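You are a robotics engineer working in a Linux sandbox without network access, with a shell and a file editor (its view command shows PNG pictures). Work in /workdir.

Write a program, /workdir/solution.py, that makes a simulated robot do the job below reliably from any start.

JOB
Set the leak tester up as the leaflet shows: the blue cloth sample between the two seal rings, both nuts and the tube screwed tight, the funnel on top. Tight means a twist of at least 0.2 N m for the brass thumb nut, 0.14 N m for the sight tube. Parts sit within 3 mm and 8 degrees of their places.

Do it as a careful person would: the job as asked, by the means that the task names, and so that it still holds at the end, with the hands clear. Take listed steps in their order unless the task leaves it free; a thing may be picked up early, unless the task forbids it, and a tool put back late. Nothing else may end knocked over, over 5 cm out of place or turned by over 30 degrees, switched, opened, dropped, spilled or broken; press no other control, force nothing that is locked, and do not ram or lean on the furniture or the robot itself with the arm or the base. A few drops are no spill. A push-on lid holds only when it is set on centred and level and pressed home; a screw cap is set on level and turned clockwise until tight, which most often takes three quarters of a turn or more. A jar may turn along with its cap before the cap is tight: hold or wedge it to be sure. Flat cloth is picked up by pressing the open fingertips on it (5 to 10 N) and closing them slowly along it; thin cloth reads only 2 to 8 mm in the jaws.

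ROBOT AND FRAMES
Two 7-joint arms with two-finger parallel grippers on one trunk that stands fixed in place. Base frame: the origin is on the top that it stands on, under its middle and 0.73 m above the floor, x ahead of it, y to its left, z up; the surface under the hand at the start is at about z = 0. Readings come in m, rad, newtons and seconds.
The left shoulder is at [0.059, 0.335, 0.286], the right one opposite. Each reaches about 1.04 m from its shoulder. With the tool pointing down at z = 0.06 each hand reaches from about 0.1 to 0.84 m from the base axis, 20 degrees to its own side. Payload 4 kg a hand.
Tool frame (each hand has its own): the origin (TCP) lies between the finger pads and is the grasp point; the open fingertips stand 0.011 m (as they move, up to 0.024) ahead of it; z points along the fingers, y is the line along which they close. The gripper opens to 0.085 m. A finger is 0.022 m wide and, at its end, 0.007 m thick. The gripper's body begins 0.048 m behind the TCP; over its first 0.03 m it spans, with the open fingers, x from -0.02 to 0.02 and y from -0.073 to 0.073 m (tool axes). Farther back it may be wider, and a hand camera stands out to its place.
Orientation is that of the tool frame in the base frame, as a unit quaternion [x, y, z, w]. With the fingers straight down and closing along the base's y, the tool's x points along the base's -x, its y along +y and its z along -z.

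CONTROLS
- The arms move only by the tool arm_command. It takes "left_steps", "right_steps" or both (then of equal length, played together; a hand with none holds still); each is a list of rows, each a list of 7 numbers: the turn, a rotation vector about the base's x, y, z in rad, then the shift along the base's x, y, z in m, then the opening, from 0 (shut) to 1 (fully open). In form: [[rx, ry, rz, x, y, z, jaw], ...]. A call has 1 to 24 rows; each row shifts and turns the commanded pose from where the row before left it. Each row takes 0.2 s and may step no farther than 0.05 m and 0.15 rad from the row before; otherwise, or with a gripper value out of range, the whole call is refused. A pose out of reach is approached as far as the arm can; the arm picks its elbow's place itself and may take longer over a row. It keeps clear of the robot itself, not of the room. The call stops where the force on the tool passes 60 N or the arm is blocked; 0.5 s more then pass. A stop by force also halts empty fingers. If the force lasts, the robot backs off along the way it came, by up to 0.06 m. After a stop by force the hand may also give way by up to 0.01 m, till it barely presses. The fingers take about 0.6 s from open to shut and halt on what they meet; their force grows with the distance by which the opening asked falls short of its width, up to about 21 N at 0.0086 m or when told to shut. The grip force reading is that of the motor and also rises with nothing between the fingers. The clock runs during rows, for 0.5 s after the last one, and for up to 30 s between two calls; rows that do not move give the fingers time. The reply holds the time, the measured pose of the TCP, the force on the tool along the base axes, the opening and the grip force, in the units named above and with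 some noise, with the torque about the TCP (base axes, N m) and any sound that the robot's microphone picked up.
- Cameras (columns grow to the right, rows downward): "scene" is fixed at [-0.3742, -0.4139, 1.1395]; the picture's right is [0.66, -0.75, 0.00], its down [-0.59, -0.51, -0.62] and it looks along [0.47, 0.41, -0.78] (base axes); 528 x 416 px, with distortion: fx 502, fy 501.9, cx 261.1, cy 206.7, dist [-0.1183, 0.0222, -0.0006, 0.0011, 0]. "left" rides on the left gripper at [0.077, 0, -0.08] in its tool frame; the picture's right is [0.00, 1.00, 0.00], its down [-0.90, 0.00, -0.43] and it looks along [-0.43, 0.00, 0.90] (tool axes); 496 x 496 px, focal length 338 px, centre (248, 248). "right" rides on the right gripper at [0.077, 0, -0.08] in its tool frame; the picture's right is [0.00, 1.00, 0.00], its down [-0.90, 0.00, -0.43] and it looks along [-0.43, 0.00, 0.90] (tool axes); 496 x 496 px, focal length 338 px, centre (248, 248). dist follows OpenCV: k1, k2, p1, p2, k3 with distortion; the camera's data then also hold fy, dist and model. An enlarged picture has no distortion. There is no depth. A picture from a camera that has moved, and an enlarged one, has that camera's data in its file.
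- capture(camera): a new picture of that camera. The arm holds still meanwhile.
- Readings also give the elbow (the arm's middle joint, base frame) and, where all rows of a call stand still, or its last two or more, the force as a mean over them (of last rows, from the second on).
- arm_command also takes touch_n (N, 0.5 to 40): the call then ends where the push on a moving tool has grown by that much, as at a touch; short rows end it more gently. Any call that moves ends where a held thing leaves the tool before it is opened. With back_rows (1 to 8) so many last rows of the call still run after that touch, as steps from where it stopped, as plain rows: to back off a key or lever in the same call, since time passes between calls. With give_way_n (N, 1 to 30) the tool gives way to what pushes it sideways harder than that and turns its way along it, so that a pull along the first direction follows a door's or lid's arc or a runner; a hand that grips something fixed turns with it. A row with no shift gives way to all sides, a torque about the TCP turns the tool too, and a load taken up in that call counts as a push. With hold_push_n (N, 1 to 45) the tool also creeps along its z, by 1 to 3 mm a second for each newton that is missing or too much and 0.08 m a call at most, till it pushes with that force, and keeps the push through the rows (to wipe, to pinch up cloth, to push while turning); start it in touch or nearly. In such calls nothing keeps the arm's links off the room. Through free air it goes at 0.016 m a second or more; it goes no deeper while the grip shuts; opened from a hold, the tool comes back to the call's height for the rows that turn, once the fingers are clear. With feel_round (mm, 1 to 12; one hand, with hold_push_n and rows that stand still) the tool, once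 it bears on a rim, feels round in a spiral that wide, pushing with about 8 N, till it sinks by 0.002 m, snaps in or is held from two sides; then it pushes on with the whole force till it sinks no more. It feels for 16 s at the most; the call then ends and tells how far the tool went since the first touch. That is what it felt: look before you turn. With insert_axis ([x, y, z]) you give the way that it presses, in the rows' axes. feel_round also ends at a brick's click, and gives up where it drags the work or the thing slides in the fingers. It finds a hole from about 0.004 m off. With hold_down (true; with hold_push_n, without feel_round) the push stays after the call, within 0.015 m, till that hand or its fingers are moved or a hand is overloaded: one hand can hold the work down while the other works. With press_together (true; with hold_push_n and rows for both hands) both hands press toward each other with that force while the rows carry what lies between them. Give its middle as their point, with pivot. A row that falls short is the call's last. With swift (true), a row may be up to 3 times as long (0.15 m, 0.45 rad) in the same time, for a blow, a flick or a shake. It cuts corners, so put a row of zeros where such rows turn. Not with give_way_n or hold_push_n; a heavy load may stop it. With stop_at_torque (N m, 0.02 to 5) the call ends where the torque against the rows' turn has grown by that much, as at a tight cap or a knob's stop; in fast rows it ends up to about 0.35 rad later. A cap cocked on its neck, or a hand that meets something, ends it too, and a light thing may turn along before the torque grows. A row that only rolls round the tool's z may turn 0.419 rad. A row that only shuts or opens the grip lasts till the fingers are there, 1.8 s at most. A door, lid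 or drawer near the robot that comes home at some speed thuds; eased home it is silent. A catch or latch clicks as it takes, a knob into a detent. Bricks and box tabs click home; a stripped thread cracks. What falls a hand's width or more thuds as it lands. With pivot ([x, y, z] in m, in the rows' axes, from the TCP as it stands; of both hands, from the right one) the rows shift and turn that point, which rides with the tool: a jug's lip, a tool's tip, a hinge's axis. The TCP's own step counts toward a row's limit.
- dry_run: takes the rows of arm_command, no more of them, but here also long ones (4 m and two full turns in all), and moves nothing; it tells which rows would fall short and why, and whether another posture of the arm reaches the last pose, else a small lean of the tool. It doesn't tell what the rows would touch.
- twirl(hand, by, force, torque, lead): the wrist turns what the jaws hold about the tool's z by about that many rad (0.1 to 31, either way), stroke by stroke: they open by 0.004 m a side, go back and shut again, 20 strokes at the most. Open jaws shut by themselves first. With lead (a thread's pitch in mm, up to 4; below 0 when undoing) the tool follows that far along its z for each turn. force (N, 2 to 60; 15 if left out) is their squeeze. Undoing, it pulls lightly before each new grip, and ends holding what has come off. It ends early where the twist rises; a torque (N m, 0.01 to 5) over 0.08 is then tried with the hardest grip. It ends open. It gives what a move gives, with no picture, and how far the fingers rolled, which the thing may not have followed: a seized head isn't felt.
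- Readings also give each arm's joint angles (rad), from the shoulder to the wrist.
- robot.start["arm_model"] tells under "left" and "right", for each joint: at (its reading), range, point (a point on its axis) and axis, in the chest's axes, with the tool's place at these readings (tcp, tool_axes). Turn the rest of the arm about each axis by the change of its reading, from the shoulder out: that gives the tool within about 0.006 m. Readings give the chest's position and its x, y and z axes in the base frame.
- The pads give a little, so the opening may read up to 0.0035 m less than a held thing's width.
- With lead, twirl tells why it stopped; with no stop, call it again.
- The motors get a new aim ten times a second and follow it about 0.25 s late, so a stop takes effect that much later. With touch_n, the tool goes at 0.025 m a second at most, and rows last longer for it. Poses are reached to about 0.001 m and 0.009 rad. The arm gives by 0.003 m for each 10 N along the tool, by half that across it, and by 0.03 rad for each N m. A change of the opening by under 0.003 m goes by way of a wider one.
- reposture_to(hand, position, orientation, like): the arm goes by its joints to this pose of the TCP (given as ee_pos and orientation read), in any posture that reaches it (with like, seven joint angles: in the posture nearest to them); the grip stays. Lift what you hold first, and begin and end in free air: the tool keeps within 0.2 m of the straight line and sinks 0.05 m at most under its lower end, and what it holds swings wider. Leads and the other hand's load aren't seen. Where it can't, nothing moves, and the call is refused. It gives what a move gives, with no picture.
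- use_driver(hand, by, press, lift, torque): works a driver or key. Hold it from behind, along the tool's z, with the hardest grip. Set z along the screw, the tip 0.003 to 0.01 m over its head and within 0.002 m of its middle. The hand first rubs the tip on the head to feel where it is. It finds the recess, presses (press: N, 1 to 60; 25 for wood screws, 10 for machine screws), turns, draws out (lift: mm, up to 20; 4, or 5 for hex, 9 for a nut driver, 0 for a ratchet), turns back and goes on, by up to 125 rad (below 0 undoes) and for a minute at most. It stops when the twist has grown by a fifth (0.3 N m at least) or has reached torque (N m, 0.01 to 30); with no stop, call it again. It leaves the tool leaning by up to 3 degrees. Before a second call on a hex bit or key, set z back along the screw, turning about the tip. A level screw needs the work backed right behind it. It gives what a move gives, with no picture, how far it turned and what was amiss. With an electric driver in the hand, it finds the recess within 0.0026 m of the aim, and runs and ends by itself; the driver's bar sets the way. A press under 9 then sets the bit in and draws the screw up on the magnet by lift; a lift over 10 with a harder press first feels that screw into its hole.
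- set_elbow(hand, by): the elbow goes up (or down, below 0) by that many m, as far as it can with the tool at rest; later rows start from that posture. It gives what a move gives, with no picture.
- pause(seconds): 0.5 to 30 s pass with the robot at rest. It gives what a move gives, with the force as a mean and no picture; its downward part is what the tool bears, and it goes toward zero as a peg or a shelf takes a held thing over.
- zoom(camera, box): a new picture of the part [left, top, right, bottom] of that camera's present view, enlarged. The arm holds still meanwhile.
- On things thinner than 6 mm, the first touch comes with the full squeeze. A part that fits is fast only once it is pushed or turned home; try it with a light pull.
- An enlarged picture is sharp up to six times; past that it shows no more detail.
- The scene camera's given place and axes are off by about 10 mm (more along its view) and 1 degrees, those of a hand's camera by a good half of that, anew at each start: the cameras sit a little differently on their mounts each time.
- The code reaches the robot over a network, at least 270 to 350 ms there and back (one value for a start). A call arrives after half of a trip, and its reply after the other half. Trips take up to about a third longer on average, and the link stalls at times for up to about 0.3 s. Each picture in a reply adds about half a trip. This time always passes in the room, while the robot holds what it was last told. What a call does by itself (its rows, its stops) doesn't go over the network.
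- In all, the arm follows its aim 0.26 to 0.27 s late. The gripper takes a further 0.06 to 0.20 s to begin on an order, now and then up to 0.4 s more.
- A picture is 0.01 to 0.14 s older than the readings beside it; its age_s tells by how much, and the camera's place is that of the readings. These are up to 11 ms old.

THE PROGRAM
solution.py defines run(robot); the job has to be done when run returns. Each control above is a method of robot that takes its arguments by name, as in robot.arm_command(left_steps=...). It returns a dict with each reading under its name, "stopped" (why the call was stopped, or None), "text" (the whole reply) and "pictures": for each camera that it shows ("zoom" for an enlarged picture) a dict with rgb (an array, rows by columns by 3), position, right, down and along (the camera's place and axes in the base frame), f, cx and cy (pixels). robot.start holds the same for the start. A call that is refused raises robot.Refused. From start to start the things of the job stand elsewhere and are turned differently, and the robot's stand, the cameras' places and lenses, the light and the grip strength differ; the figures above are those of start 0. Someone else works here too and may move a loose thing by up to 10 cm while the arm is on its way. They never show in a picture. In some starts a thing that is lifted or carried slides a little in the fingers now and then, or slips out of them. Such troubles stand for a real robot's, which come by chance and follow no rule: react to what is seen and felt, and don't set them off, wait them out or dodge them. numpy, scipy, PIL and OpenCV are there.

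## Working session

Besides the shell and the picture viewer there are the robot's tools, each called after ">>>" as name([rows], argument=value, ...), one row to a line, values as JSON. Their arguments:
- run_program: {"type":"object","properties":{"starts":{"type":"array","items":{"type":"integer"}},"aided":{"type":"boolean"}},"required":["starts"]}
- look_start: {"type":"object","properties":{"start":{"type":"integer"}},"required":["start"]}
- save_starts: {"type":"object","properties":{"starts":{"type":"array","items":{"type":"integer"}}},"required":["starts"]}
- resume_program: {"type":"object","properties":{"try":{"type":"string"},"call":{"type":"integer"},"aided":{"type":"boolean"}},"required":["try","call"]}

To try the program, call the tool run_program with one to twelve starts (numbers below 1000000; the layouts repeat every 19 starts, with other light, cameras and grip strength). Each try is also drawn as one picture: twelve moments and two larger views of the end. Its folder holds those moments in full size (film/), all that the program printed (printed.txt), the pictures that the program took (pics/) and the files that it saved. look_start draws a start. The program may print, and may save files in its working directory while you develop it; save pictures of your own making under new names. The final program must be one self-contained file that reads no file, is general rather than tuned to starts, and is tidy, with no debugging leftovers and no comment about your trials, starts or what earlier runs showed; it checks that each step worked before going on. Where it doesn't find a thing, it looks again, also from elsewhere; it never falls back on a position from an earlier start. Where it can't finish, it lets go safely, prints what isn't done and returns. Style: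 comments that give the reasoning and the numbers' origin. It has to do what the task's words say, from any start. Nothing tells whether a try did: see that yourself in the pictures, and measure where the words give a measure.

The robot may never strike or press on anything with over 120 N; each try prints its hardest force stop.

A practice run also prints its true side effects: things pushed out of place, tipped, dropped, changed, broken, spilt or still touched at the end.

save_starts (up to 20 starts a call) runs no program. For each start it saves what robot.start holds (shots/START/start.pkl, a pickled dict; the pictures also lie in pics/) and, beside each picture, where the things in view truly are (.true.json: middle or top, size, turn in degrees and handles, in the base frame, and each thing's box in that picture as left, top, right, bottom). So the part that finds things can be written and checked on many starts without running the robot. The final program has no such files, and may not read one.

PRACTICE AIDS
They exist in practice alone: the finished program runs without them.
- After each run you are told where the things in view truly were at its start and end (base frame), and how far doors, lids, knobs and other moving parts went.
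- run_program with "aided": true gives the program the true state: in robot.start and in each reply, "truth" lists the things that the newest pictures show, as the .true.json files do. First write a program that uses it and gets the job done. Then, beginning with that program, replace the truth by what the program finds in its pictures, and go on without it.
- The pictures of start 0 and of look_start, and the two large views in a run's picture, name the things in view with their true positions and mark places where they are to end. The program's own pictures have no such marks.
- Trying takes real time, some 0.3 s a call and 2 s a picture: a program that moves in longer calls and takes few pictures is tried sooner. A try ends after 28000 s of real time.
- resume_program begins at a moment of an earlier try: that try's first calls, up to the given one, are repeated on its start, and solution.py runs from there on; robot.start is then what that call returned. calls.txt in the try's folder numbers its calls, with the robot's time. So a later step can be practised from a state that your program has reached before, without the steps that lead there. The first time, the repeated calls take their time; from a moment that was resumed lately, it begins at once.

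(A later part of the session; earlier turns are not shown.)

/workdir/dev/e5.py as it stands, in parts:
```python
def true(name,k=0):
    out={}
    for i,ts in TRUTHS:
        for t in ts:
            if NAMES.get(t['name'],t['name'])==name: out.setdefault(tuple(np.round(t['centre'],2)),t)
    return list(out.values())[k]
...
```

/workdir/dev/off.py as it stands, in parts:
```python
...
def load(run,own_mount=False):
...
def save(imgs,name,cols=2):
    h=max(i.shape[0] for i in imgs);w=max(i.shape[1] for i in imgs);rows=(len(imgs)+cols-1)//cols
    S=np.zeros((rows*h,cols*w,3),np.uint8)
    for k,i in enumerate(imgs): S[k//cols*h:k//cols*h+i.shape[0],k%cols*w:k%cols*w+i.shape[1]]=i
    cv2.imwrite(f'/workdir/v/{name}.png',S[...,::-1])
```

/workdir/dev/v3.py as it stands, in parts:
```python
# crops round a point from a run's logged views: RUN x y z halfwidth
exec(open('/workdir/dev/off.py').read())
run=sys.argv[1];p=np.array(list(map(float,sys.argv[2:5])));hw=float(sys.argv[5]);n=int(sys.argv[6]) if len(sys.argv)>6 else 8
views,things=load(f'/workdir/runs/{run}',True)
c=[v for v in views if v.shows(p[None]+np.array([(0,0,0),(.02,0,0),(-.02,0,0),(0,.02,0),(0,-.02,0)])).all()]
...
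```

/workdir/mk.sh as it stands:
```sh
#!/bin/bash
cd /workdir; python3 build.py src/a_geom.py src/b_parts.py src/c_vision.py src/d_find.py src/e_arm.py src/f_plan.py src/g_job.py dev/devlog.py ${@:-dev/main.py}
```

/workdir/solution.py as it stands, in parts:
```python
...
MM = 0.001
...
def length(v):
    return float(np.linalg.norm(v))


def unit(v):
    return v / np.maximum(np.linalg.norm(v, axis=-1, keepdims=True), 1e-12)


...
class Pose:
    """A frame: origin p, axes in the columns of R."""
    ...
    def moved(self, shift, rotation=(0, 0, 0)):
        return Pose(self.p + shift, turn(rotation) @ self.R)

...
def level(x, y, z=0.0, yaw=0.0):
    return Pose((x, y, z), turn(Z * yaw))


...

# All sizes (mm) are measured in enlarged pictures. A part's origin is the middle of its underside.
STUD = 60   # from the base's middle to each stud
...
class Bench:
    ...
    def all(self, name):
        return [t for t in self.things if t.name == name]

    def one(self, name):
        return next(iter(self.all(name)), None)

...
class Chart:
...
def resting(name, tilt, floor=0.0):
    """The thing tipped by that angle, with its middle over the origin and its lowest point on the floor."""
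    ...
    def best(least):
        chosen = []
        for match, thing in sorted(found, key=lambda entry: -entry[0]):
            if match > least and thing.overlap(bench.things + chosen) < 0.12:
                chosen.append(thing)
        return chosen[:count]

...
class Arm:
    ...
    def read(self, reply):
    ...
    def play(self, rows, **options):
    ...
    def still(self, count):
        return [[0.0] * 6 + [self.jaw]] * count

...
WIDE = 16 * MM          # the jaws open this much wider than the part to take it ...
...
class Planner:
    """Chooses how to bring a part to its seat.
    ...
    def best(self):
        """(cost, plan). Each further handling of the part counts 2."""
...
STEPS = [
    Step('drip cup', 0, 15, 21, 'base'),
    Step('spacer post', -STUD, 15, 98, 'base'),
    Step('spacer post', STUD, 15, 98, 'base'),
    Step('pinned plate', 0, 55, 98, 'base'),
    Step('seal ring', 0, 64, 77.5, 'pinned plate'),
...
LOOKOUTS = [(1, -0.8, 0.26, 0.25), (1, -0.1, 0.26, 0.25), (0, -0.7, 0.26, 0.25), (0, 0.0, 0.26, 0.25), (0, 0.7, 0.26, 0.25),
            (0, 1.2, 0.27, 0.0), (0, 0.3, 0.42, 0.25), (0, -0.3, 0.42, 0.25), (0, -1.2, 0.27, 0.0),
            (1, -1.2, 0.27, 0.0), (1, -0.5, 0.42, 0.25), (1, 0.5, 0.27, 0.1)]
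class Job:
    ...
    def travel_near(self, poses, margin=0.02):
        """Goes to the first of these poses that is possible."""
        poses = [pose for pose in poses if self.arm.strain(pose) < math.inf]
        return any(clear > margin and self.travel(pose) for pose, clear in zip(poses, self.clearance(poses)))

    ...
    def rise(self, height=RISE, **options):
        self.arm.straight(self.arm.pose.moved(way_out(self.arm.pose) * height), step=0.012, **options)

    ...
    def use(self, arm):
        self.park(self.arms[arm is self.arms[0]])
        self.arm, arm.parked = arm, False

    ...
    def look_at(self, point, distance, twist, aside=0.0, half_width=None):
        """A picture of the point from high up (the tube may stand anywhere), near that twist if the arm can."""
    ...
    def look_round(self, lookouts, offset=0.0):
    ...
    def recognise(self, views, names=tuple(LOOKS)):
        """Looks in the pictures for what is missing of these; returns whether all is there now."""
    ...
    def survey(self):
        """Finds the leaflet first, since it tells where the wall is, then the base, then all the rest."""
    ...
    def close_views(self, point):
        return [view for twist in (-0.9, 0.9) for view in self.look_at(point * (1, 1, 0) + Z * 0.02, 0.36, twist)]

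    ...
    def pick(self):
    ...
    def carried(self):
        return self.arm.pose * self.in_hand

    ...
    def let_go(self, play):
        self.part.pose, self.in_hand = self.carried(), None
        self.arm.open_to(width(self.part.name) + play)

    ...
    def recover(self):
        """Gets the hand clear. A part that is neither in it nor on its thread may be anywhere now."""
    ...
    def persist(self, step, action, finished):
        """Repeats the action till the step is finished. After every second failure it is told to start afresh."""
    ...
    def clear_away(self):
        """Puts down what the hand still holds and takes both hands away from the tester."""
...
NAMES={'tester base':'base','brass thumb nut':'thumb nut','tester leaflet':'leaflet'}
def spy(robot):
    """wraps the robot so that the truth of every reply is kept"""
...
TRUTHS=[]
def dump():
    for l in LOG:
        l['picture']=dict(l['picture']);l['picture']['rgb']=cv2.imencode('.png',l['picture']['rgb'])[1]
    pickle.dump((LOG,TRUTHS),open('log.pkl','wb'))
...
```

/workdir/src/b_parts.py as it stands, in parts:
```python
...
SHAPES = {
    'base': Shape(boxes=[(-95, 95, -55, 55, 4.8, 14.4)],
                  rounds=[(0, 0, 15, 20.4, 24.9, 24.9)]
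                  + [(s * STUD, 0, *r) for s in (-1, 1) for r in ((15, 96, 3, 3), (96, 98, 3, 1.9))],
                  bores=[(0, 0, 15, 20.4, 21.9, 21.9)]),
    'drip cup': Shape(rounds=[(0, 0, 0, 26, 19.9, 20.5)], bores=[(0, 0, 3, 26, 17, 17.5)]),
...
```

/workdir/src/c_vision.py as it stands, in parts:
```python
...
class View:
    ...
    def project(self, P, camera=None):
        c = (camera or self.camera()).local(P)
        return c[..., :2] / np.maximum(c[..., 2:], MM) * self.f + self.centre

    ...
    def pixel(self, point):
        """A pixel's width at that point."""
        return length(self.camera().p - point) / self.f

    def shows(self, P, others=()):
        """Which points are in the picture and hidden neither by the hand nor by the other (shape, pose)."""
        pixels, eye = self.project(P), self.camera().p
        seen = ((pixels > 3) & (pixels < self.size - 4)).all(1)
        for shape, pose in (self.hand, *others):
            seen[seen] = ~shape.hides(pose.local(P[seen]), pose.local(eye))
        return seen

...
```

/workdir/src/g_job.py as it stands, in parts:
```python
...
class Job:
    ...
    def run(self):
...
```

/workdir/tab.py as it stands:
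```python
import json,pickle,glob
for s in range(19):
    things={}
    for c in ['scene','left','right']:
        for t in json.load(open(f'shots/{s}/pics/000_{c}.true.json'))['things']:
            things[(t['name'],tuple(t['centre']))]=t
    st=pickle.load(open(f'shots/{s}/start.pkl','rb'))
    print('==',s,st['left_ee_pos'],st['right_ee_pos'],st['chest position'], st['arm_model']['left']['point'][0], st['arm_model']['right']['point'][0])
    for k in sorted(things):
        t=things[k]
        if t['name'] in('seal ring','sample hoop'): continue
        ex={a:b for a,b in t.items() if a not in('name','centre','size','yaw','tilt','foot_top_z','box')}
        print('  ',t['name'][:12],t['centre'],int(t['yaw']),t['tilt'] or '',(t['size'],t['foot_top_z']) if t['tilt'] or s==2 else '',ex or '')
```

```bash
cd /workdir
python3 - <<'E'
import json,glob
for f in sorted(glob.glob('shots/4/pics/*.true.json'))[:3]:
    for t in json.load(open(f)) if isinstance(json.load(open(f)),list) else json.load(open(f))['things']:
        if t['name'] in('funnel','pinned plate','sample hoop'): print(t)
E
cat dev/p1.py; python3 tab.py | head -30
```

```text
{'name': 'pinned plate', 'centre': [0.158, 0.437, 0.011], 'size': [0.15, 0.056, 0.022], 'yaw': 75.0, 'tilt': 0, 'foot_top_z': [0.0, 0.023]}
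{'name': 'sample hoop', 'centre': [0.33, -0.152, 0.019], 'size': [0.044, 0.044, 0.005], 'yaw': -92.0, 'tilt': 0, 'foot_top_z': [0.016, 0.021]}
{'name': 'funnel', 'centre': [0.444, -0.278, 0.019], 'size': [0.056, 0.056, 0.044], 'yaw': -127.0, 'tilt': 62, 'foot_top_z': [-0.022, 0.061]}
{'name': 'pinned plate', 'centre': [0.158, 0.437, 0.011], 'size': [0.15, 0.056, 0.022], 'yaw': 75.0, 'tilt': 0, 'foot_top_z': [0.0, 0.023]}
{'name': 'sample hoop', 'centre': [0.33, -0.152, 0.019], 'size': [0.044, 0.044, 0.005], 'yaw': -92.0, 'tilt': 0, 'foot_top_z': [0.016, 0.021], 'box': [201, 30, 244, 79]}
{'name': 'funnel', 'centre': [0.444, -0.278, 0.019], 'size': [0.056, 0.056, 0.044], 'yaw': -127.0, 'tilt': 62, 'foot_top_z': [-0.022, 0.061], 'box': [85, 146, 136, 196]}
{'name': 'pinned plate', 'centre': [0.158, 0.437, 0.011], 'size': [0.15, 0.056, 0.022], 'yaw': 75.0, 'tilt': 0, 'foot_top_z': [0.0, 0.023], 'box': [87, 181, 141, 228]}
{'name': 'sample hoop', 'centre': [0.33, -0.152, 0.019], 'size': [0.044, 0.044, 0.005], 'yaw': -92.0, 'tilt': 0, 'foot_top_z': [0.016, 0.021], 'box': [342, 228, 360, 246]}
{'name': 'funnel', 'centre': [0.444, -0.278, 0.019], 'size': [0.056, 0.056, 0.044], 'yaw': -127.0, 'tilt': 62, 'foot_top_z': [-0.022, 0.061], 'box': [404, 203, 428, 226]}
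# planner on all layouts, from the truths
exec(open('/workdir/dev/f1.py').read().split("if __name__")[0].replace("exec(open('/workdir/dev/f0.py').read())",""))
for f in('e_arm','f_plan','g_job'): exec(compile(open(f'/workdir/src/{f}.py').read(),f,'exec'))
def layout(s):
    th={}
    for run in glob.glob('/workdir/runs/011_*')+glob.glob('/workdir/runs/012_*')+glob.glob('/workdir/runs/006_*'):
        if int(run.split('start')[1])%19==s:
            for k,ts in pickle.load(open(run+'/log.pkl','rb'))[1]:
                if k<22:
                    for t in ts: th.setdefault((NAMES.get(t['name'],t['name']),len([1 for (n,i),u in th.items() if n==NAMES.get(t['name'],t['name']) and i==0 and length(np.subtract(u['centre'],t['centre']))>.01])),t)
    for c in('scene','left','right'):
        for t in json.load(open(f'/workdir/shots/{s}/pics/000_{c}.true.json'))['things']:
            th.setdefault((NAMES.get(t['name'],t['name']),len([1 for (n,i),u in th.items() if n==NAMES.get(t['name'],t['name']) and i==0 and length(np.subtract(u['centre'],t['centre']))>.01])),t)
    out=[]
    for (n,i),t in th.items():
        if i>=WANTED[n]: continue
        p=truth_pose(n,t)
        if n=='funnel' and t['tilt']>20:
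            a={4:-29,13:-30,15:-60}[s]*np.pi/180;R=turn(Z*a)@turn(Y*np.radians(t['tilt']));p=Pose(t['centre']-R@SHAPES[n].middle,R)
        out.append(Thing(n,p))
    return out
class R:
    def __init__(s,i): s.start=pickle.load(open(f'/workdir/shots/{i}/start.pkl','rb'))
def simulate(job,step,thing=None):
    o=''
    for k in range(4):
        loose=[t for t in job.bench.all(step.name) if not t.fitted]
        if not loose: return '?'
        cost,plan,t,pl=min(((*(pl:=Planner(job.bench,job.arms,t,job.seat(step))).best(),t,pl) for t in loose),key=lambda p:p[0])
        if not plan: return o+'NONE'
        arm,pose,grip,play,rest=plan
        o+='%s%.1f'%(arm.side[0],cost)
        for a in job.arms: a.parked=a is not arm
        if not rest: t.pose,t.fitted=pl.seatings[arm][1],True; return o
        o+='/%.1f%s%s>'%(turn_of(grip.R@DOWN)[1],'n'*(play<WIDE),'R%.1f'%(pose*grip).R[2,1]*int(abs((pose*grip).R[2,1])>.1))
        t.pose=pl.spot_for(arm,grip,rest)[1]
    return o+'LOOP'
if __name__=='__main__':
  for s in map(int,sys.argv[1:]):
    job=Job(R(s));job.bench.things+=layout(s);t0=time.time();out=[]
    for step in STEPS:
        r=simulate(job,step)
        if r in '?' or 'NONE' in r:
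            t=Thing(step.name,job.seat(step));t.fitted=True;job.bench.things=[t]+job.bench.things
        out.append(r)
    print(s,*out,'%.0fs'%(time.time()-t0),flush=True)
== 0 [0.4336, 0.153, 0.3485] [0.4341, -0.1518, 0.3233] [0.0001, 0.0, 0.2858] [0.06, 0.33, -0.1283] [0.06, -0.33, -0.1283]
   brass thumb  [0.358, 0.384, 0.007] -118   
   brass thumb  [0.396, 0.327, 0.007] 36   
   drip cup [0.279, 0.314, 0.013] 17   
   funnel [0.346, -0.182, 0.034] -77   
   parts board [0.3, -0.147, 0.014] -77   
   sight tube [0.326, -0.054, 0.078] -104   
   socket plate [0.374, 0.485, 0.011] -25   
   spacer post [0.218, 0.225, 0.02] 91   
   spacer post [0.239, 0.094, 0.02] -11   
   tester base [0.387, 0.124, 0.049] 94   
   tester leafl [0.564, 0.198, 0.133] -91   
== 1 [0.5404, 0.0567, 0.3243] [0.4447, -0.3122, 0.3036] [0.0001, 0.0, 0.2859] [0.06, 0.33, -0.1283] [0.06, -0.33, -0.1283]
   brass thumb  [0.421, 0.15, 0.007] -110   
   brass thumb  [0.435, 0.21, 0.007] -99   
   drip cup [0.373, -0.077, 0.013] 80   
   funnel [0.283, -0.323, 0.034] -110   
   parts board [0.264, -0.268, 0.014] -110   
   pinned plate [0.22, 0.317, 0.011] -39   
   sight tube [0.324, -0.189, 0.078] 138   
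   socket plate [0.579, 0.369, 0.011] -173   
   spacer post [0.363, 0.305, 0.02] 58   
   spacer post [0.445, -0.114, 0.02] 73   
   tester base [0.172, 0.106, 0.049] 153   
   tester leafl [0.611, 0.058, 0.133] -90   
== 2 [0.4708, 0.2716, 0.3681] [0.3542, -0.1267, 0.383] [0.0, -0.0001, 0.2858] [0.06, 0.33, -0.1283] [0.06, -0.33, -0.1283]
   brass thumb  [0.42, 0.242, 0.007] -9  ([0.027, 0.027, 0.014], [0.0, 0.014]) 
   brass thumb  [0.428, 0.384, 0.007] -46  ([0.027, 0.027, 0.014], [0.0, 0.014]) 
   drip cup [0.425, 0.483, 0.013] 86  ([0.041, 0.04, 0.026], [0.0, 0.026]) 
   funnel [0.282, -0.122, 0.034] -60  ([0.056, 0.056, 0.044], [0.012, 0.056]) 
```

```bash
cd /workdir && sed -i "s/' '\*800/' '*2400/" dev/main.py && cat > dev/m_drop.py <<'E'

NOTES=[]
def run(robot):
    robot=spy(robot)
    np.set_printoptions(suppress=True,linewidth=200,legacy='1.25')
    job=Job(robot);DROPS=[]
    seed=int(abs(robot.start['pictures']['left']['rgb'].astype(int).sum()))%100000
    rng=np.random.default_rng(seed)
    follow=Arm.follow
    def logged(arm,poses,*a,**k):
        follow(arm,poses,*a,**k)
        if len(poses)>8: print('\nJ',arm.side,arm.pose.p.round(2),np.round(arm.joints,2),(arm.elbow-arm.shoulder).round(2),end=' ')
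        if abs(arm.joints[0])>2.3 and arm.pose.p[2]>.28 and arm.jaw>0:
            like=[0,.3,-.7,1.5,.2,1.4,arm.joints[6]]
            try:
                r=robot.reposture_to(hand=arm.side,position=list(map(float,arm.pose.p)),orientation=list(map(float,Rotation.from_matrix(arm.pose.R).as_quat())),like=like)
                arm.read(r);print('\nREPOSTURE',r['text'],np.round(arm.joints,2));NOTES.append('rep %s'%np.round(arm.joints,1))
            except robot.Refused as e: print('\nREFUSED',e);NOTES.append('refused')
    Arm.follow=logged
    try:
        job.survey()
        n=int(rng.choice([1,3,4]))
        for step in STEPS[:n]:
            job.part=None;job.persist(step,job.attempt,lambda: step in job.fitted)
        gone=[]
        base=job.bench.one('base').pose
        order=[s for s in STEPS[n:]]
        for step in order:
          for again in range(2 if step.name in('pinned plate','socket plate','funnel') else 1):
            try:
                loose=[t for t in job.bench.all(step.name) if not t.fitted and t not in gone]
                if not loose: continue
                seat=base*level(step.x*MM,0,step.seat*MM)
                cost,job.plan,job.part=min([(*Planner(job.bench,job.arms,t,seat).best(),t) for t in loose],key=lambda p:p[0])
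                if not job.plan: continue
                job.part.pose=job.plan.pose;job.use(job.plan.arm);TAG[0]='pick';job.pick();arm=job.arm
                high=(max(step.entry,98)+20)*MM
                if step.name=='funnel': high=rng.uniform(.12,.24)
                d=unit((arm.pose.p-seat.p)*(1,1,0));far=length((arm.pose.p-seat.p)[:2])
                r=rng.uniform(0.0,0.1) if rng.random()<.6 else rng.uniform(0.1,max(far,.11))
                goal=Pose(seat.p*(1,1,0)+d*(r+.03)+Z*(high+.03),arm.pose.R)
                if not job.travel_near([goal.moved(Z*h,Z*a) for h in(0,.02) for a in(0,.5,-.5,1,-1)],.008): print('stay')
                arm.jaw=1.0
                arm.play([[0,0,0,*map(float,-d*.02),0.0],[0,0,0,*map(float,-d*.02),1.0],[0,0,0,*map(float,-d*.02),1.0]]+arm.still(6))
                job.part.pose,job.in_hand=job.carried(),None
                job.bench.things.remove(job.part)
                job.rise(.03)
                TAG[0]='drop %d'%len(DROPS);k=len(TRUTHS)
                known=[(t.name,t.pose.p,t.pose.R,t.fitted) for t in job.bench.things]
                views=job.close_views(job.part.middle)
                def truth():
                    c=[t for _,ts in TRUTHS[k:] for t in ts if NAMES.get(t['name'],t['name'])==step.name and all(length(o.middle-t['centre'])>.012 for o in job.bench.all(step.name))]
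                    return c[-1] if c else None
                if not truth(): views+=job.look_round(LOOKOUTS)
                t=truth()
                if t:
                    views+=[v for tw in(0.0,) for v in job.look_at(np.array(t['centre']),.3,tw,0,.12)]
                    t=truth()
                DROPS.append((step.name,job.part.pose.p,t,known))
                ok=job.recognise(views,[step.name])
                print('\nDROP',step.name,'r %.2f'%r,t and (t['centre'],t['tilt'],t['foot_top_z']),ok)
                NOTES.append('%s %s %s'%(step.name[:8],t and (round(t['centre'][2]*1e3),t['tilt']),'+' if ok else '-'))
                if not ok and t:
                    job.part.pose=level(*t['centre'])*resting(step.name,np.radians(t['tilt']),-.01);job.bench.things.append(job.part);gone.append(job.part)
                elif ok and not again and 'plate' not in step.name and step.name!='funnel': gone.append(job.bench.all(step.name)[-1])
            except Trouble as e:
                print('TROUBLE',e);NOTES.append(str(e)[:40]);job.recover()
                if job.in_hand: job.let_go(WIDE)
        job.clear_away()
    except BaseException: NOTES.append(traceback.format_exc()[-400:]); print(traceback.format_exc())
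    print('\n'+' '*2400+'; '.join(NOTES))
    pickle.dump(DROPS,open('drops.pkl','wb'))
    dump()
E
cp solution.py old/solution_014.py; ./mk.sh dev/m_drop.py
```

```text
(no output)
```

>>> run_program(starts=[58,2,11,12,16,17], aided=true)

```text
start 58: the program ran to its end; ended at 983 s after 551 calls; force stops 0; side effects: none; picture: runs/015_start58/film.png
truly, at the start (base frame, m): tester base middle [0.172, 0.106, 0.049], turned 153.0 degrees; drip cup middle [0.373, -0.077, 0.013], turned 80.0 degrees; spacer post middle [0.445, -0.114, 0.02], turned 73.0 degrees; spacer post middle [0.363, 0.305, 0.02], turned 58.0 degrees; seal ring middle [0.254, -0.19, 0.019], turned -110.0 degrees; seal ring middle [0.205, -0.321, 0.019], turned -110.0 degrees; sample hoop middle [0.23, -0.255, 0.019], turned -110.0 degrees; socket plate middle [0.579, 0.369, 0.011], turned -173.0 degrees; funnel middle [0.283, -0.323, 0.034], turned -110.0 degrees; brass thumb nut middle [0.435, 0.21, 0.007], turned -99.0 degrees; brass thumb nut middle [0.421, 0.15, 0.007], turned -110.0 degrees; sight tube middle [0.324, -0.189, 0.078], turned 138.0 degrees; tester leaflet middle [0.611, 0.058, 0.133], turned -90.0 degrees; parts board middle [0.264, -0.268, 0.014], turned -110.0 degrees
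truly, at the end (base frame, m): tester base middle [0.172, 0.107, 0.049], turned 153.0 degrees; drip cup middle [0.172, 0.107, 0.028], turned 133.0 degrees; spacer post middle [0.118, 0.134, 0.035], turned 92.0 degrees; pinned plate middle [0.172, 0.106, 0.066], turned -27.0 degrees; seal ring middle [0.181, 0.087, 0.067], turned -109.0 degrees; sample hoop middle [0.186, -0.033, 0.003], turned -105.0 degrees; socket plate middle [0.231, 0.177, 0.011], turned 154.0 degrees; funnel middle [0.153, 0.037, 0.027], turned -16.0 degrees; brass thumb nut middle [0.363, 0.166, 0.007], turned -113.0 degrees; brass thumb nut middle [0.256, 0.144, 0.016], turned -117.0 degrees; sight tube middle [0.234, -0.021, 0.07], turned 135.0 degrees; parts board middle [0.264, -0.268, 0.014], turned -110.0 degrees
                                                                                                                                                                                                                                                                                                                                                                                                                                                                                                                                                                                                                                                                                                                                                                                                                                                                                                                                                                                                                                                                                                                                                                                                                                                                                                                                                                                                                                                                                                                                                                                                                                                         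                                                                                                                                                                                                                                                                                                                                                                                                                                                                                                                                                                                                                                                                      rep [-0.1  0.4 -0.8  1.5  0.4  1.1 -0.3]; rep [-0.4  0.3 -0.1  1.5  0.   1.1 -0. ]; seal rin (67, 0) +; sample h (3, 0) +; seal rin (3, 180) +; socket p (20, 9) +; socket p (11, 0) +; thumb nu (7, 0) +; thumb nu (16, 0) +; sight tu (70, 0) +; funnel (27, 86) -

start 2: the program ran to its end; ended at 1025 s after 500 calls; force stops 0; side effects: lt tube is still touched; picture: runs/015_start2/film.png
truly, at the start (base frame, m): tester base middle [0.258, 0.151, 0.049], turned 46.0 degrees; drip cup middle [0.425, 0.483, 0.013], turned 86.0 degrees; spacer post middle [0.148, 0.306, 0.02], turned -164.0 degrees; spacer post middle [0.41, 0.125, 0.02], turned -141.0 degrees; pinned plate middle [0.324, 0.361, 0.011], turned 90.0 degrees; seal ring middle [0.16, -0.059, 0.019], turned -60.0 degrees; seal ring middle [0.23, -0.18, 0.019], turned -60.0 degrees; sample hoop middle [0.195, -0.119, 0.019], turned -60.0 degrees; socket plate middle [0.553, 0.551, 0.011], turned -142.0 degrees; funnel middle [0.282, -0.122, 0.034], turned -60.0 degrees; brass thumb nut middle [0.42, 0.242, 0.007], turned -9.0 degrees; brass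 thumb nut middle [0.428, 0.384, 0.007], turned -46.0 degrees; sight tube middle [0.215, -0.029, 0.078], turned 139.0 degrees; tester leaflet middle [0.569, 0.18, 0.133], turned -90.0 degrees; parts board middle [0.227, -0.101, 0.014], turned -60.0 degrees
truly, at the end (base frame, m): tester base middle [0.258, 0.151, 0.049], turned 46.0 degrees; drip cup middle [0.258, 0.152, 0.028], turned 70.0 degrees; spacer post middle [0.3, 0.193, 0.035], turned -101.0 degrees; spacer post middle [0.216, 0.108, 0.035], turned 177.0 degrees; pinned plate middle [0.308, 0.289, 0.021], turned 75.0 degrees; seal ring middle [0.191, 0.043, 0.003], turned 176.0 degrees; seal ring middle [0.263, 0.091, 0.018], turned 76.0 degrees; sample hoop middle [0.259, 0.104, 0.023], turned -86.0 degrees; socket plate middle [0.229, 0.29, 0.014], turned 165.0 degrees; funnel middle [0.252, 0.115, 0.047], turned -64.0 degrees; brass thumb nut middle [0.4, 0.041, 0.007], turned 142.0 degrees; brass thumb nut middle [0.354, 0.274, 0.007], turned -47.0 degrees; sight tube middle [0.037, 0.022, 0.015], turned -156.0 degrees
                                                                                                                                                                                                                                                                                                                                                                                                                                                                                                                                                                                                                                                                                                                                                                                                                                                                                                                                                                                                                                                                                                                                                                                                                                                                                                                                       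                                                                                                                                                                                                                                                                                                                                                                                                                                                                                                                                                                                                                                                                                                                                                                                   rep [-1.  -0.   0.1  1.9  0.   1.3  1. ]; 340 right hand finds no way to [0.18 0.25 0.09]; 343 right hand finds no way to [0.1  0.08 0.09]; 346 right hand finds no way to [0.1  0.18 0.09]; 348 right hand finds no way to [0.12 0.05 0.09]; pinned p (20, 7) +; pinned p (22, 8) -; seal rin (18, 180) +; sample h (23, 1) -; seal rin (10, 159) +; socket p (14, 170) -; thumb nu (7, 0) +; thumb nu (7, 0) -; sight tu (15, 90) -; funnel (47, 0) +; funnel (47, 3) -

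start 11: the program ran to its end; ended at 986 s after 484 calls; force stops 0; side effects: lt bed was dropped, not set down; lt clamp was dropped, not set down; picture: runs/015_start11/film.png
truly, at the start (base frame, m): tester base middle [0.233, 0.093, 0.049], turned -98.0 degrees; spacer post middle [0.107, -0.019, 0.02], turned 70.0 degrees; pinned plate middle [0.185, 0.341, 0.011], turned -117.0 degrees; seal ring middle [0.207, -0.093, 0.019], turned -93.0 degrees; seal ring middle [0.201, -0.232, 0.019], turned -93.0 degrees; sample hoop middle [0.204, -0.162, 0.019], turned -93.0 degrees; socket plate middle [0.455, 0.396, 0.011], turned 148.0 degrees; funnel middle [0.276, -0.211, 0.034], turned -93.0 degrees; brass thumb nut middle [0.29, 0.28, 0.007], turned -58.0 degrees; brass thumb nut middle [0.323, 0.334, 0.007], turned -90.0 degrees; sight tube middle [0.28, -0.121, 0.078], turned -93.0 degrees; tester leaflet middle [0.47, 0.065, 0.133], turned -91.0 degrees; parts board middle [0.241, -0.164, 0.014], turned -93.0 degrees
truly, at the end (base frame, m): tester base middle [0.233, 0.093, 0.049], turned -98.0 degrees; drip cup middle [0.233, 0.093, 0.028], turned -120.0 degrees; spacer post middle [0.148, 0.021, 0.009], turned 155.0 degrees; spacer post middle [0.076, 0.126, 0.009], turned 78.0 degrees; pinned plate middle [0.218, 0.178, 0.026], turned -122.0 degrees; seal ring middle [0.232, 0.088, 0.043], turned -90.0 degrees; seal ring middle [0.21, -0.163, 0.019], turned -89.0 degrees; sample hoop middle [0.261, 0.039, 0.018], turned -6.0 degrees; socket plate middle [0.233, 0.092, 0.056], turned 145.0 degrees; funnel middle [0.179, -0.023, 0.019], turned 86.0 degrees; brass thumb nut middle [0.29, 0.28, 0.007], turned -58.0 degrees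; brass thumb nut middle [0.323, 0.334, 0.007], turned -90.0 degrees; sight tube middle [0.26, -0.022, 0.07], turned -87.0 degrees
                                                                                                                                                                                                                                                                                                                                                                                                                                                                                                                                                                                                                                                                                                                                                                                                                                                                                                                                                                                                                                                                                                                                                                                                                                                                                                                                                                                                                                                                                                                                                                                                                                                                                                                                                                                                                                                                                                                                                                                                                                                                                                                                                                                                                         rep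 [-1.  -0.1  0.2  1.9  0.   1.3  0. ]; spacer p (9, 90) +; spacer p (9, 90) +; pinned p (23, 9) +; pinned p (26, 0) +; seal rin (44, 0) -; sample h (18, 0) +; seal rin (19, 0) +; socket p (11, 0) +; socket p (56, 0) -; the right hand finds no way to [0.29 0.2; the right hand finds no way to [0.32 0.3; sight tu (70, 0) +; funnel (27, 63) +; funnel (19, 62) +

start 12: the program ran to its end; ended at 991 s after 482 calls; force stops 0; side effects: none; picture: runs/015_start12/film.png
truly, at the start (base frame, m): tester base middle [0.242, 0.208, 0.049], turned -164.0 degrees; drip cup middle [0.483, 0.134, 0.013], turned -86.0 degrees; spacer post middle [0.346, 0.072, 0.02], turned -115.0 degrees; spacer post middle [0.422, 0.087, 0.02], turned 147.0 degrees; pinned plate middle [0.245, 0.393, 0.011], turned -169.0 degrees; seal ring middle [0.326, -0.072, 0.019], turned -128.0 degrees; seal ring middle [0.24, -0.183, 0.019], turned -128.0 degrees; sample hoop middle [0.283, -0.127, 0.019], turned -128.0 degrees; socket plate middle [0.498, 0.467, 0.011], turned -79.0 degrees; funnel middle [0.314, -0.208, 0.034], turned -128.0 degrees; brass thumb nut middle [0.429, 0.024, 0.007], turned -2.0 degrees; brass thumb nut middle [0.526, 0.217, 0.007], turned -91.0 degrees; sight tube middle [0.369, -0.137, 0.078], turned -128.0 degrees; parts board middle [0.312, -0.15, 0.014], turned -128.0 degrees; tester leaflet middle [0.621, -0.048, 0.133], turned -90.0 degrees
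truly, at the end (base frame, m): tester base middle [0.242, 0.209, 0.049], turned -164.0 degrees; drip cup middle [0.243, 0.21, 0.028], turned -68.0 degrees; spacer post middle [0.3, 0.225, 0.035], turned -114.0 degrees; spacer post middle [0.185, 0.192, 0.035], turned 178.0 degrees; pinned plate middle [0.237, 0.287, 0.02], turned -164.0 degrees; seal ring middle [0.234, 0.077, 0.003], turned -62.0 degrees; seal ring middle [0.236, 0.012, 0.003], turned 14.0 degrees; sample hoop middle [0.194, -0.038, 0.003], turned -1.0 degrees; socket plate middle [0.367, 0.3, 0.011], turned -84.0 degrees; funnel middle [0.247, 0.053, 0.02], turned -115.0 degrees; brass thumb nut middle [0.266, 0.143, 0.007], turned -35.0 degrees; brass thumb nut middle [0.405, 0.224, 0.012], turned -71.0 degrees; sight tube middle [0.485, 0.117, 0.015], turned -165.0 degrees
                                                                                                                                                                                                                                                                                                                                                                                                                                                                                                                                                                                                                                                                                                                                                                                                                                                                                                                                                                                                                                                                                                                                                                                                                                                                                                                                                                                                                                                                                                                                                                                                    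                                                                                                                                                                                                                                                                                                                                                                                                                                                                                                                                                                                                                                                                                                                     rep [-0.9 -0.   0.1  1.9  0.   1.3  1. ]; pinned p (21, 21) -; seal rin (3, 180) +; sample h (6, 9) -; seal rin (3, 180) +; socket p (11, 0) +; the fingers are empty; thumb nu (7, 180) +; thumb nu (12, 48) +; sight tu (20, 94) +; funnel (35, 64) +; funnel (20, 57) +

start 16: the program ran to its end; ended at 897 s after 448 calls; force stops 0; side effects: none; picture: runs/015_start16/film.png
truly, at the start (base frame, m): tester base middle [0.267, 0.135, 0.049], turned 156.0 degrees; drip cup middle [0.3, -0.075, 0.013], turned -129.0 degrees; spacer post middle [0.535, 0.317, 0.02], turned 33.0 degrees; spacer post middle [0.309, 0.252, 0.02], turned -177.0 degrees; pinned plate middle [0.297, 0.405, 0.011], turned 92.0 degrees; seal ring middle [0.344, -0.162, 0.019], turned -87.0 degrees; seal ring middle [0.351, -0.302, 0.019], turned -87.0 degrees; sample hoop middle [0.348, -0.232, 0.019], turned -87.0 degrees; socket plate middle [0.418, 0.366, 0.011], turned -91.0 degrees; funnel middle [0.424, -0.274, 0.034], turned -87.0 degrees; brass thumb nut middle [0.424, 0.22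, 0.007], turned -86.0 degrees; brass thumb nut middle [0.479, 0.291, 0.007], turned 178.0 degrees; sight tube middle [0.424, -0.131, 0.078], turned 148.0 degrees; tester leaflet middle [0.619, 0.03, 0.133], turned -90.0 degrees; parts board middle [0.384, -0.23, 0.014], turned -87.0 degrees
truly, at the end (base frame, m): tester base middle [0.267, 0.135, 0.049], turned 156.0 degrees; drip cup middle [0.266, 0.135, 0.028], turned -108.0 degrees; spacer post middle [0.347, 0.091, 0.035], turned 42.0 degrees; spacer post middle [0.267, 0.253, 0.009], turned -145.0 degrees; pinned plate middle [0.28, 0.25, 0.026], turned 93.0 degrees; seal ring middle [0.339, -0.144, 0.017], turned -88.0 degrees; seal ring middle [0.274, 0.092, 0.037], turned -177.0 degrees; sample hoop middle [0.328, -0.119, 0.012], turned 126.0 degrees; socket plate middle [0.348, 0.216, 0.025], turned -111.0 degrees; funnel middle [0.406, -0.22, 0.027], turned -105.0 degrees; brass thumb nut middle [0.425, 0.222, 0.007], turned -86.0 degrees; brass thumb nut middle [0.375, 0.162, 0.007], turned 94.0 degrees; sight tube middle [0.281, -0.026, 0.015], turned 156.0 degrees
                                                                                                                                                                                                                                                                                                                                                                                                                                                                                                                                                                                                                                                                                                                                                                                                                                                                                                                                                                                                                                                                                                                                                                                                                                                                                         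                                                                                                                                                                                                                                                                                                                                                                                                                                                                                                                                                                                                                                                                                                                                                                                                                                                                                                                                                                                                                                 rep [-0.5  0.3 -0.2  1.5  0.1  1.1 -0. ]; spacer p (35, 0) -; spacer p (9, 90) -; pinned p (26, 17) -; seal rin (17, 17) +; sample h (12, 152) -; seal rin (37, 90) -; socket p (25, 13) -; thumb nu (7, 180) +; sight tu (15, 90) +; funnel (30, 0) +; funnel (27, 62) +

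start 17: the program ran to its end; ended at 921 s after 453 calls; force stops 0; side effects: none; picture: runs/015_start17/film.png
truly, at the start (base frame, m): tester base middle [0.244, 0.035, 0.049], turned 90.0 degrees; drip cup middle [0.49, 0.418, 0.013], turned -149.0 degrees; spacer post middle [0.344, -0.048, 0.02], turned 121.0 degrees; spacer post middle [0.205, 0.287, 0.02], turned -130.0 degrees; pinned plate middle [0.33, 0.465, 0.011], turned 114.0 degrees; seal ring middle [0.312, -0.213, 0.019], turned -111.0 degrees; seal ring middle [0.261, -0.343, 0.019], turned -111.0 degrees; sample hoop middle [0.287, -0.278, 0.019], turned -111.0 degrees; socket plate middle [0.36, 0.224, 0.011], turned -169.0 degrees; funnel middle [0.339, -0.347, 0.034], turned -111.0 degrees; brass thumb nut middle [0.385, 0.086, 0.007], turned 36.0 degrees; brass thumb nut middle [0.454, 0.343, 0.007], turned 20.0 degrees; sight tube middle [0.372, -0.263, 0.078], turned -111.0 degrees; tester leaflet middle [0.621, 0.047, 0.133], turned -90.0 degrees; parts board middle [0.321, -0.291, 0.014], turned -111.0 degrees
truly, at the end (base frame, m): tester base middle [0.244, 0.035, 0.049], turned 90.0 degrees; drip cup middle [0.245, 0.036, 0.028], turned 142.0 degrees; spacer post middle [0.244, -0.026, 0.035], turned 122.0 degrees; spacer post middle [0.244, 0.095, 0.035], turned -133.0 degrees; pinned plate middle [0.332, 0.466, 0.011], turned 112.0 degrees; seal ring middle [0.266, -0.083, 0.003], turned 38.0 degrees; seal ring middle [0.243, -0.202, 0.003], turned -83.0 degrees; sample hoop middle [0.286, 0.005, 0.018], turned -44.0 degrees; socket plate middle [0.348, 0.047, 0.016], turned -156.0 degrees; funnel middle [0.16, 0.058, 0.019], turned 4.0 degrees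; brass thumb nut middle [0.251, -0.001, 0.025], turned -23.0 degrees; sight tube middle [0.476, -0.091, 0.015], turned -156.0 degrees; parts board middle [0.321, -0.291, 0.014], turned -111.0 degrees
                                                                                                                                                                                                                                                                                                                                                                                                                                                                                                                                                                                                                                                                                                                                                                                                                                                                                                                                                                                                                                                                                                                                                                                                                                                                                                                                                                                                                                                                                                                                                                                                                                                                                                                                                                                                                                                                                                                                                                                                                                                                                                                                                                                                                                                                                       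                                     rep [-0.9 -0.   0.1  1.9  0.   1.3  1. ]; the fingers are empty; seal rin (35, 58) -; sample h (18, 180) +; seal rin (3, 0) +; socket p (15, 176) -; thumb nu (25, 165) +; the thumb nut is not where it was; sight tu (15, 90) +; funnel (19, 62) +; funnel (19, 63) +
```

```bash
cd /workdir
cat > dev/d1.py <<'E'
exec(open('/workdir/dev/off.py').read())
def drops(run):
    views,_=load(f'/workdir/runs/{run}',True)
    D=pickle.load(open(f'/workdir/runs/{run}/drops.pkl','rb'))
    for i,(name,p,t,known) in enumerate(D):
        yield i,name,p,t,known,[v for v in views if v.tag=='drop %d'%i]
def crop(v,p,hw,n=260):
    u=v.project(p);h=hw/v.pixel(p);M=np.array([[n/2/h,0,n/2-u[0]*n/2/h],[0,n/2/h,n/2-u[1]*n/2/h]])
    return cv2.warpAffine(v.rgb,M,(n,n),flags=cv2.INTER_CUBIC),M
if __name__=='__main__':
  ims=[]
  for s in (58,2,11,12,16,17):
    for i,name,p,t,known,vs in drops(f'015_start{s}'):
        if not t: continue
        c=np.array(t['centre']);vs=[v for v in vs if v.shows(c[None]).all()]
        if not vs: continue
        if t['tilt'] in(0,180,90) and c[2]<.02 and 'nut' not in name and 'post' not in name: continue
        im,_=crop(vs[-1],c,max(.06,SHAPES[name].size*.6))
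        cv2.putText(im,f'{s}.{i} {name[:8]} z{c[2]*1e3:.0f} t{t["tilt"]}',(3,13),0,.45,(255,255,0),1);ims.append(im)
  print(len(ims));save(ims[:24],'a',6);save(ims[24:],'b',6)
E
python3 dev/d1.py; grep -a -B6 -A22 REPOSTURE runs/015_start58/printed.txt | cut -c1-200 | head -70
```

```text
46
left_moment: [0. | DRY right right hand would fall short: row 1, 2, 3, 4 (row 1: joint 1 at its end (1 is at the shoulder); short by 0.027 m and 0.017 rad; another posture of the arm reaches the last 
J right [0.26 0.07 0.29] [ 2.05  0.44  1.44  1.75 -0.65  1.2   0.96] [-0.08  0.17  0.38] 
J right [0.13 0.18 0.23] [ 2.01  0.71  1.08  1.39 -0.63  1.4  -0.1 ] [-0.11  0.26  0.31] 
J right [0.18 0.05 0.23] [ 2.17  0.64  1.46  1.78 -0.65  1.34 -0.83] [-0.13  0.22  0.33] calib right 7 [-5.5  3.7 -0.1 11.  -3.4  4.3] 0.9 | 
J right [ 0.32 -0.48  0.31] [ 1.44  0.19  2.22  1.95 -0.19  1.23  0.33] [0.02 0.09 0.41] 
J right [ 0.5  -0.1   0.31] [ 2.8  -0.48  1.94  1.57  0.56  1.17 -0.43] [ 0.18 -0.05  0.38] 
REPOSTURE clock: 152.2
left_ee_pos: [0.2117, 0.5715, 0.3001]
left_orientation: [1.0, -0.002, -0.001, 0.003]
left_contact_force: [-0.8, -0.2, 1.2]
left_moment: [0.01, 0.01, -0.04]
left_finger_gap: 0.085
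left_finger_force: 0.1
left_joint angles: [-2.218, 0.621, -1.888, 1.888, 0.583, 1.492, 0.215]
left_elbow: [-0.0949, 0.5147, 0.6327]
right_ee_pos: [0.5008, -0.0977, 0.3097]
right_orientation: [0.961, 0.246, 0.12, -0.027]
right_contact_force: [-0.2, 0.1, 0.8]
right_moment: [-0.02, 0.02, 0.01]
right_finger_gap: 0.0852
right_finger_force: 0.0
right_joint angles: [-0.084, 0.396, -0.827, 1.522, 0.375, 1.117, -0.295]
right_elbow: [0.2169, -0.3478, 0.6766]
chest position: [0.0001, 0.0, 0.2858]
chest axes: [[1.0, 0.0, 0.0], [0.0, 1.0, 0.0], [0.0, 0.0, 1.0]] [-0.08  0.4  -0.83  1.52  0.38  1.12 -0.3 ]

J right [ 0.16 -0.08  0.31] [-0.09 -0.17 -1.06  1.91 -0.16  1.31  0.27] [-0.08  0.    0.41] 
J right [ 0.21 -0.57  0.3 ] [-0.92 -0.04  0.09  1.92  0.    1.25  1.01] [-0.02  0.01  0.42] 
J left [0.16 0.08 0.31] [-0.94  0.12 -2.17  1.92  0.1   1.29 -0.06] [0.02 0.04 0.42] 
J left [0.54 0.19 0.31] [-2.14 -0.49 -1.95  1.53 -0.59  1.21  0.54] [ 0.09 -0.18  0.37] 
J left [0.53 0.48 0.31] [-2.71 -0.53 -1.85  1.52 -0.65  1.26  0.59] [ 0.19 -0.11  0.36] 
REPOSTURE clock: 189.1
left_ee_pos: [0.5332, 0.4826, 0.3118]
left_orientation: [0.981, 0.147, 0.123, -0.017]
left_contact_force: [-0.5, -0.2, -0.1]
left_moment: [0.01, -0.02, -0.01]
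left_finger_gap: 0.085
left_finger_force: 0.1
left_joint angles: [-0.4, 0.284, -0.106, 1.541, 0.03, 1.068, -0.009]
left_elbow: [0.1662, 0.3791, 0.6906]
right_ee_pos: [0.214, -0.5708, 0.2995]
right_orientation: [1.0, 0.004, 0.001, 0.002]
right_contact_force: [-0.3, 0.0, 0.6]
right_moment: [-0.01, 0.01, 0.02]
right_finger_gap: 0.0852
right_finger_force: 0.1
right_joint angles: [-0.915, -0.037, 0.087, 1.922, 0.005, 1.251, 1.009]
right_elbow: [0.0462, -0.3221, 0.7051]
chest position: [0.0001, 0.0, 0.2858]
chest axes: [[1.0, 0.0, 0.0], [0.0, 1.0, 0.0], [0.0, 0.0, 1.0]] [-0.4   0.28 -0.11  1.54  0.03  1.07 -0.01]

J left [0.16 0.59 0.31] [-0.86 -0.08  0.31  1.92  0.03  1.3  -0.04] [-0.03 -0.02  0.42] find parts board [(array([ 0.264, -0.268,  0.014]), 1.0, 1.07)] | find pinned plate [(array([0.22 , 0.318, 0.01 
194 drip cup right  cost 0.4 lean 0.0  | 
J left [0.21 0.57 0.3 ] [-0.72 -0.04  0.28  1.92  0.01  1.26  1.  ] [-0.02 -0.01  0.42] 
```

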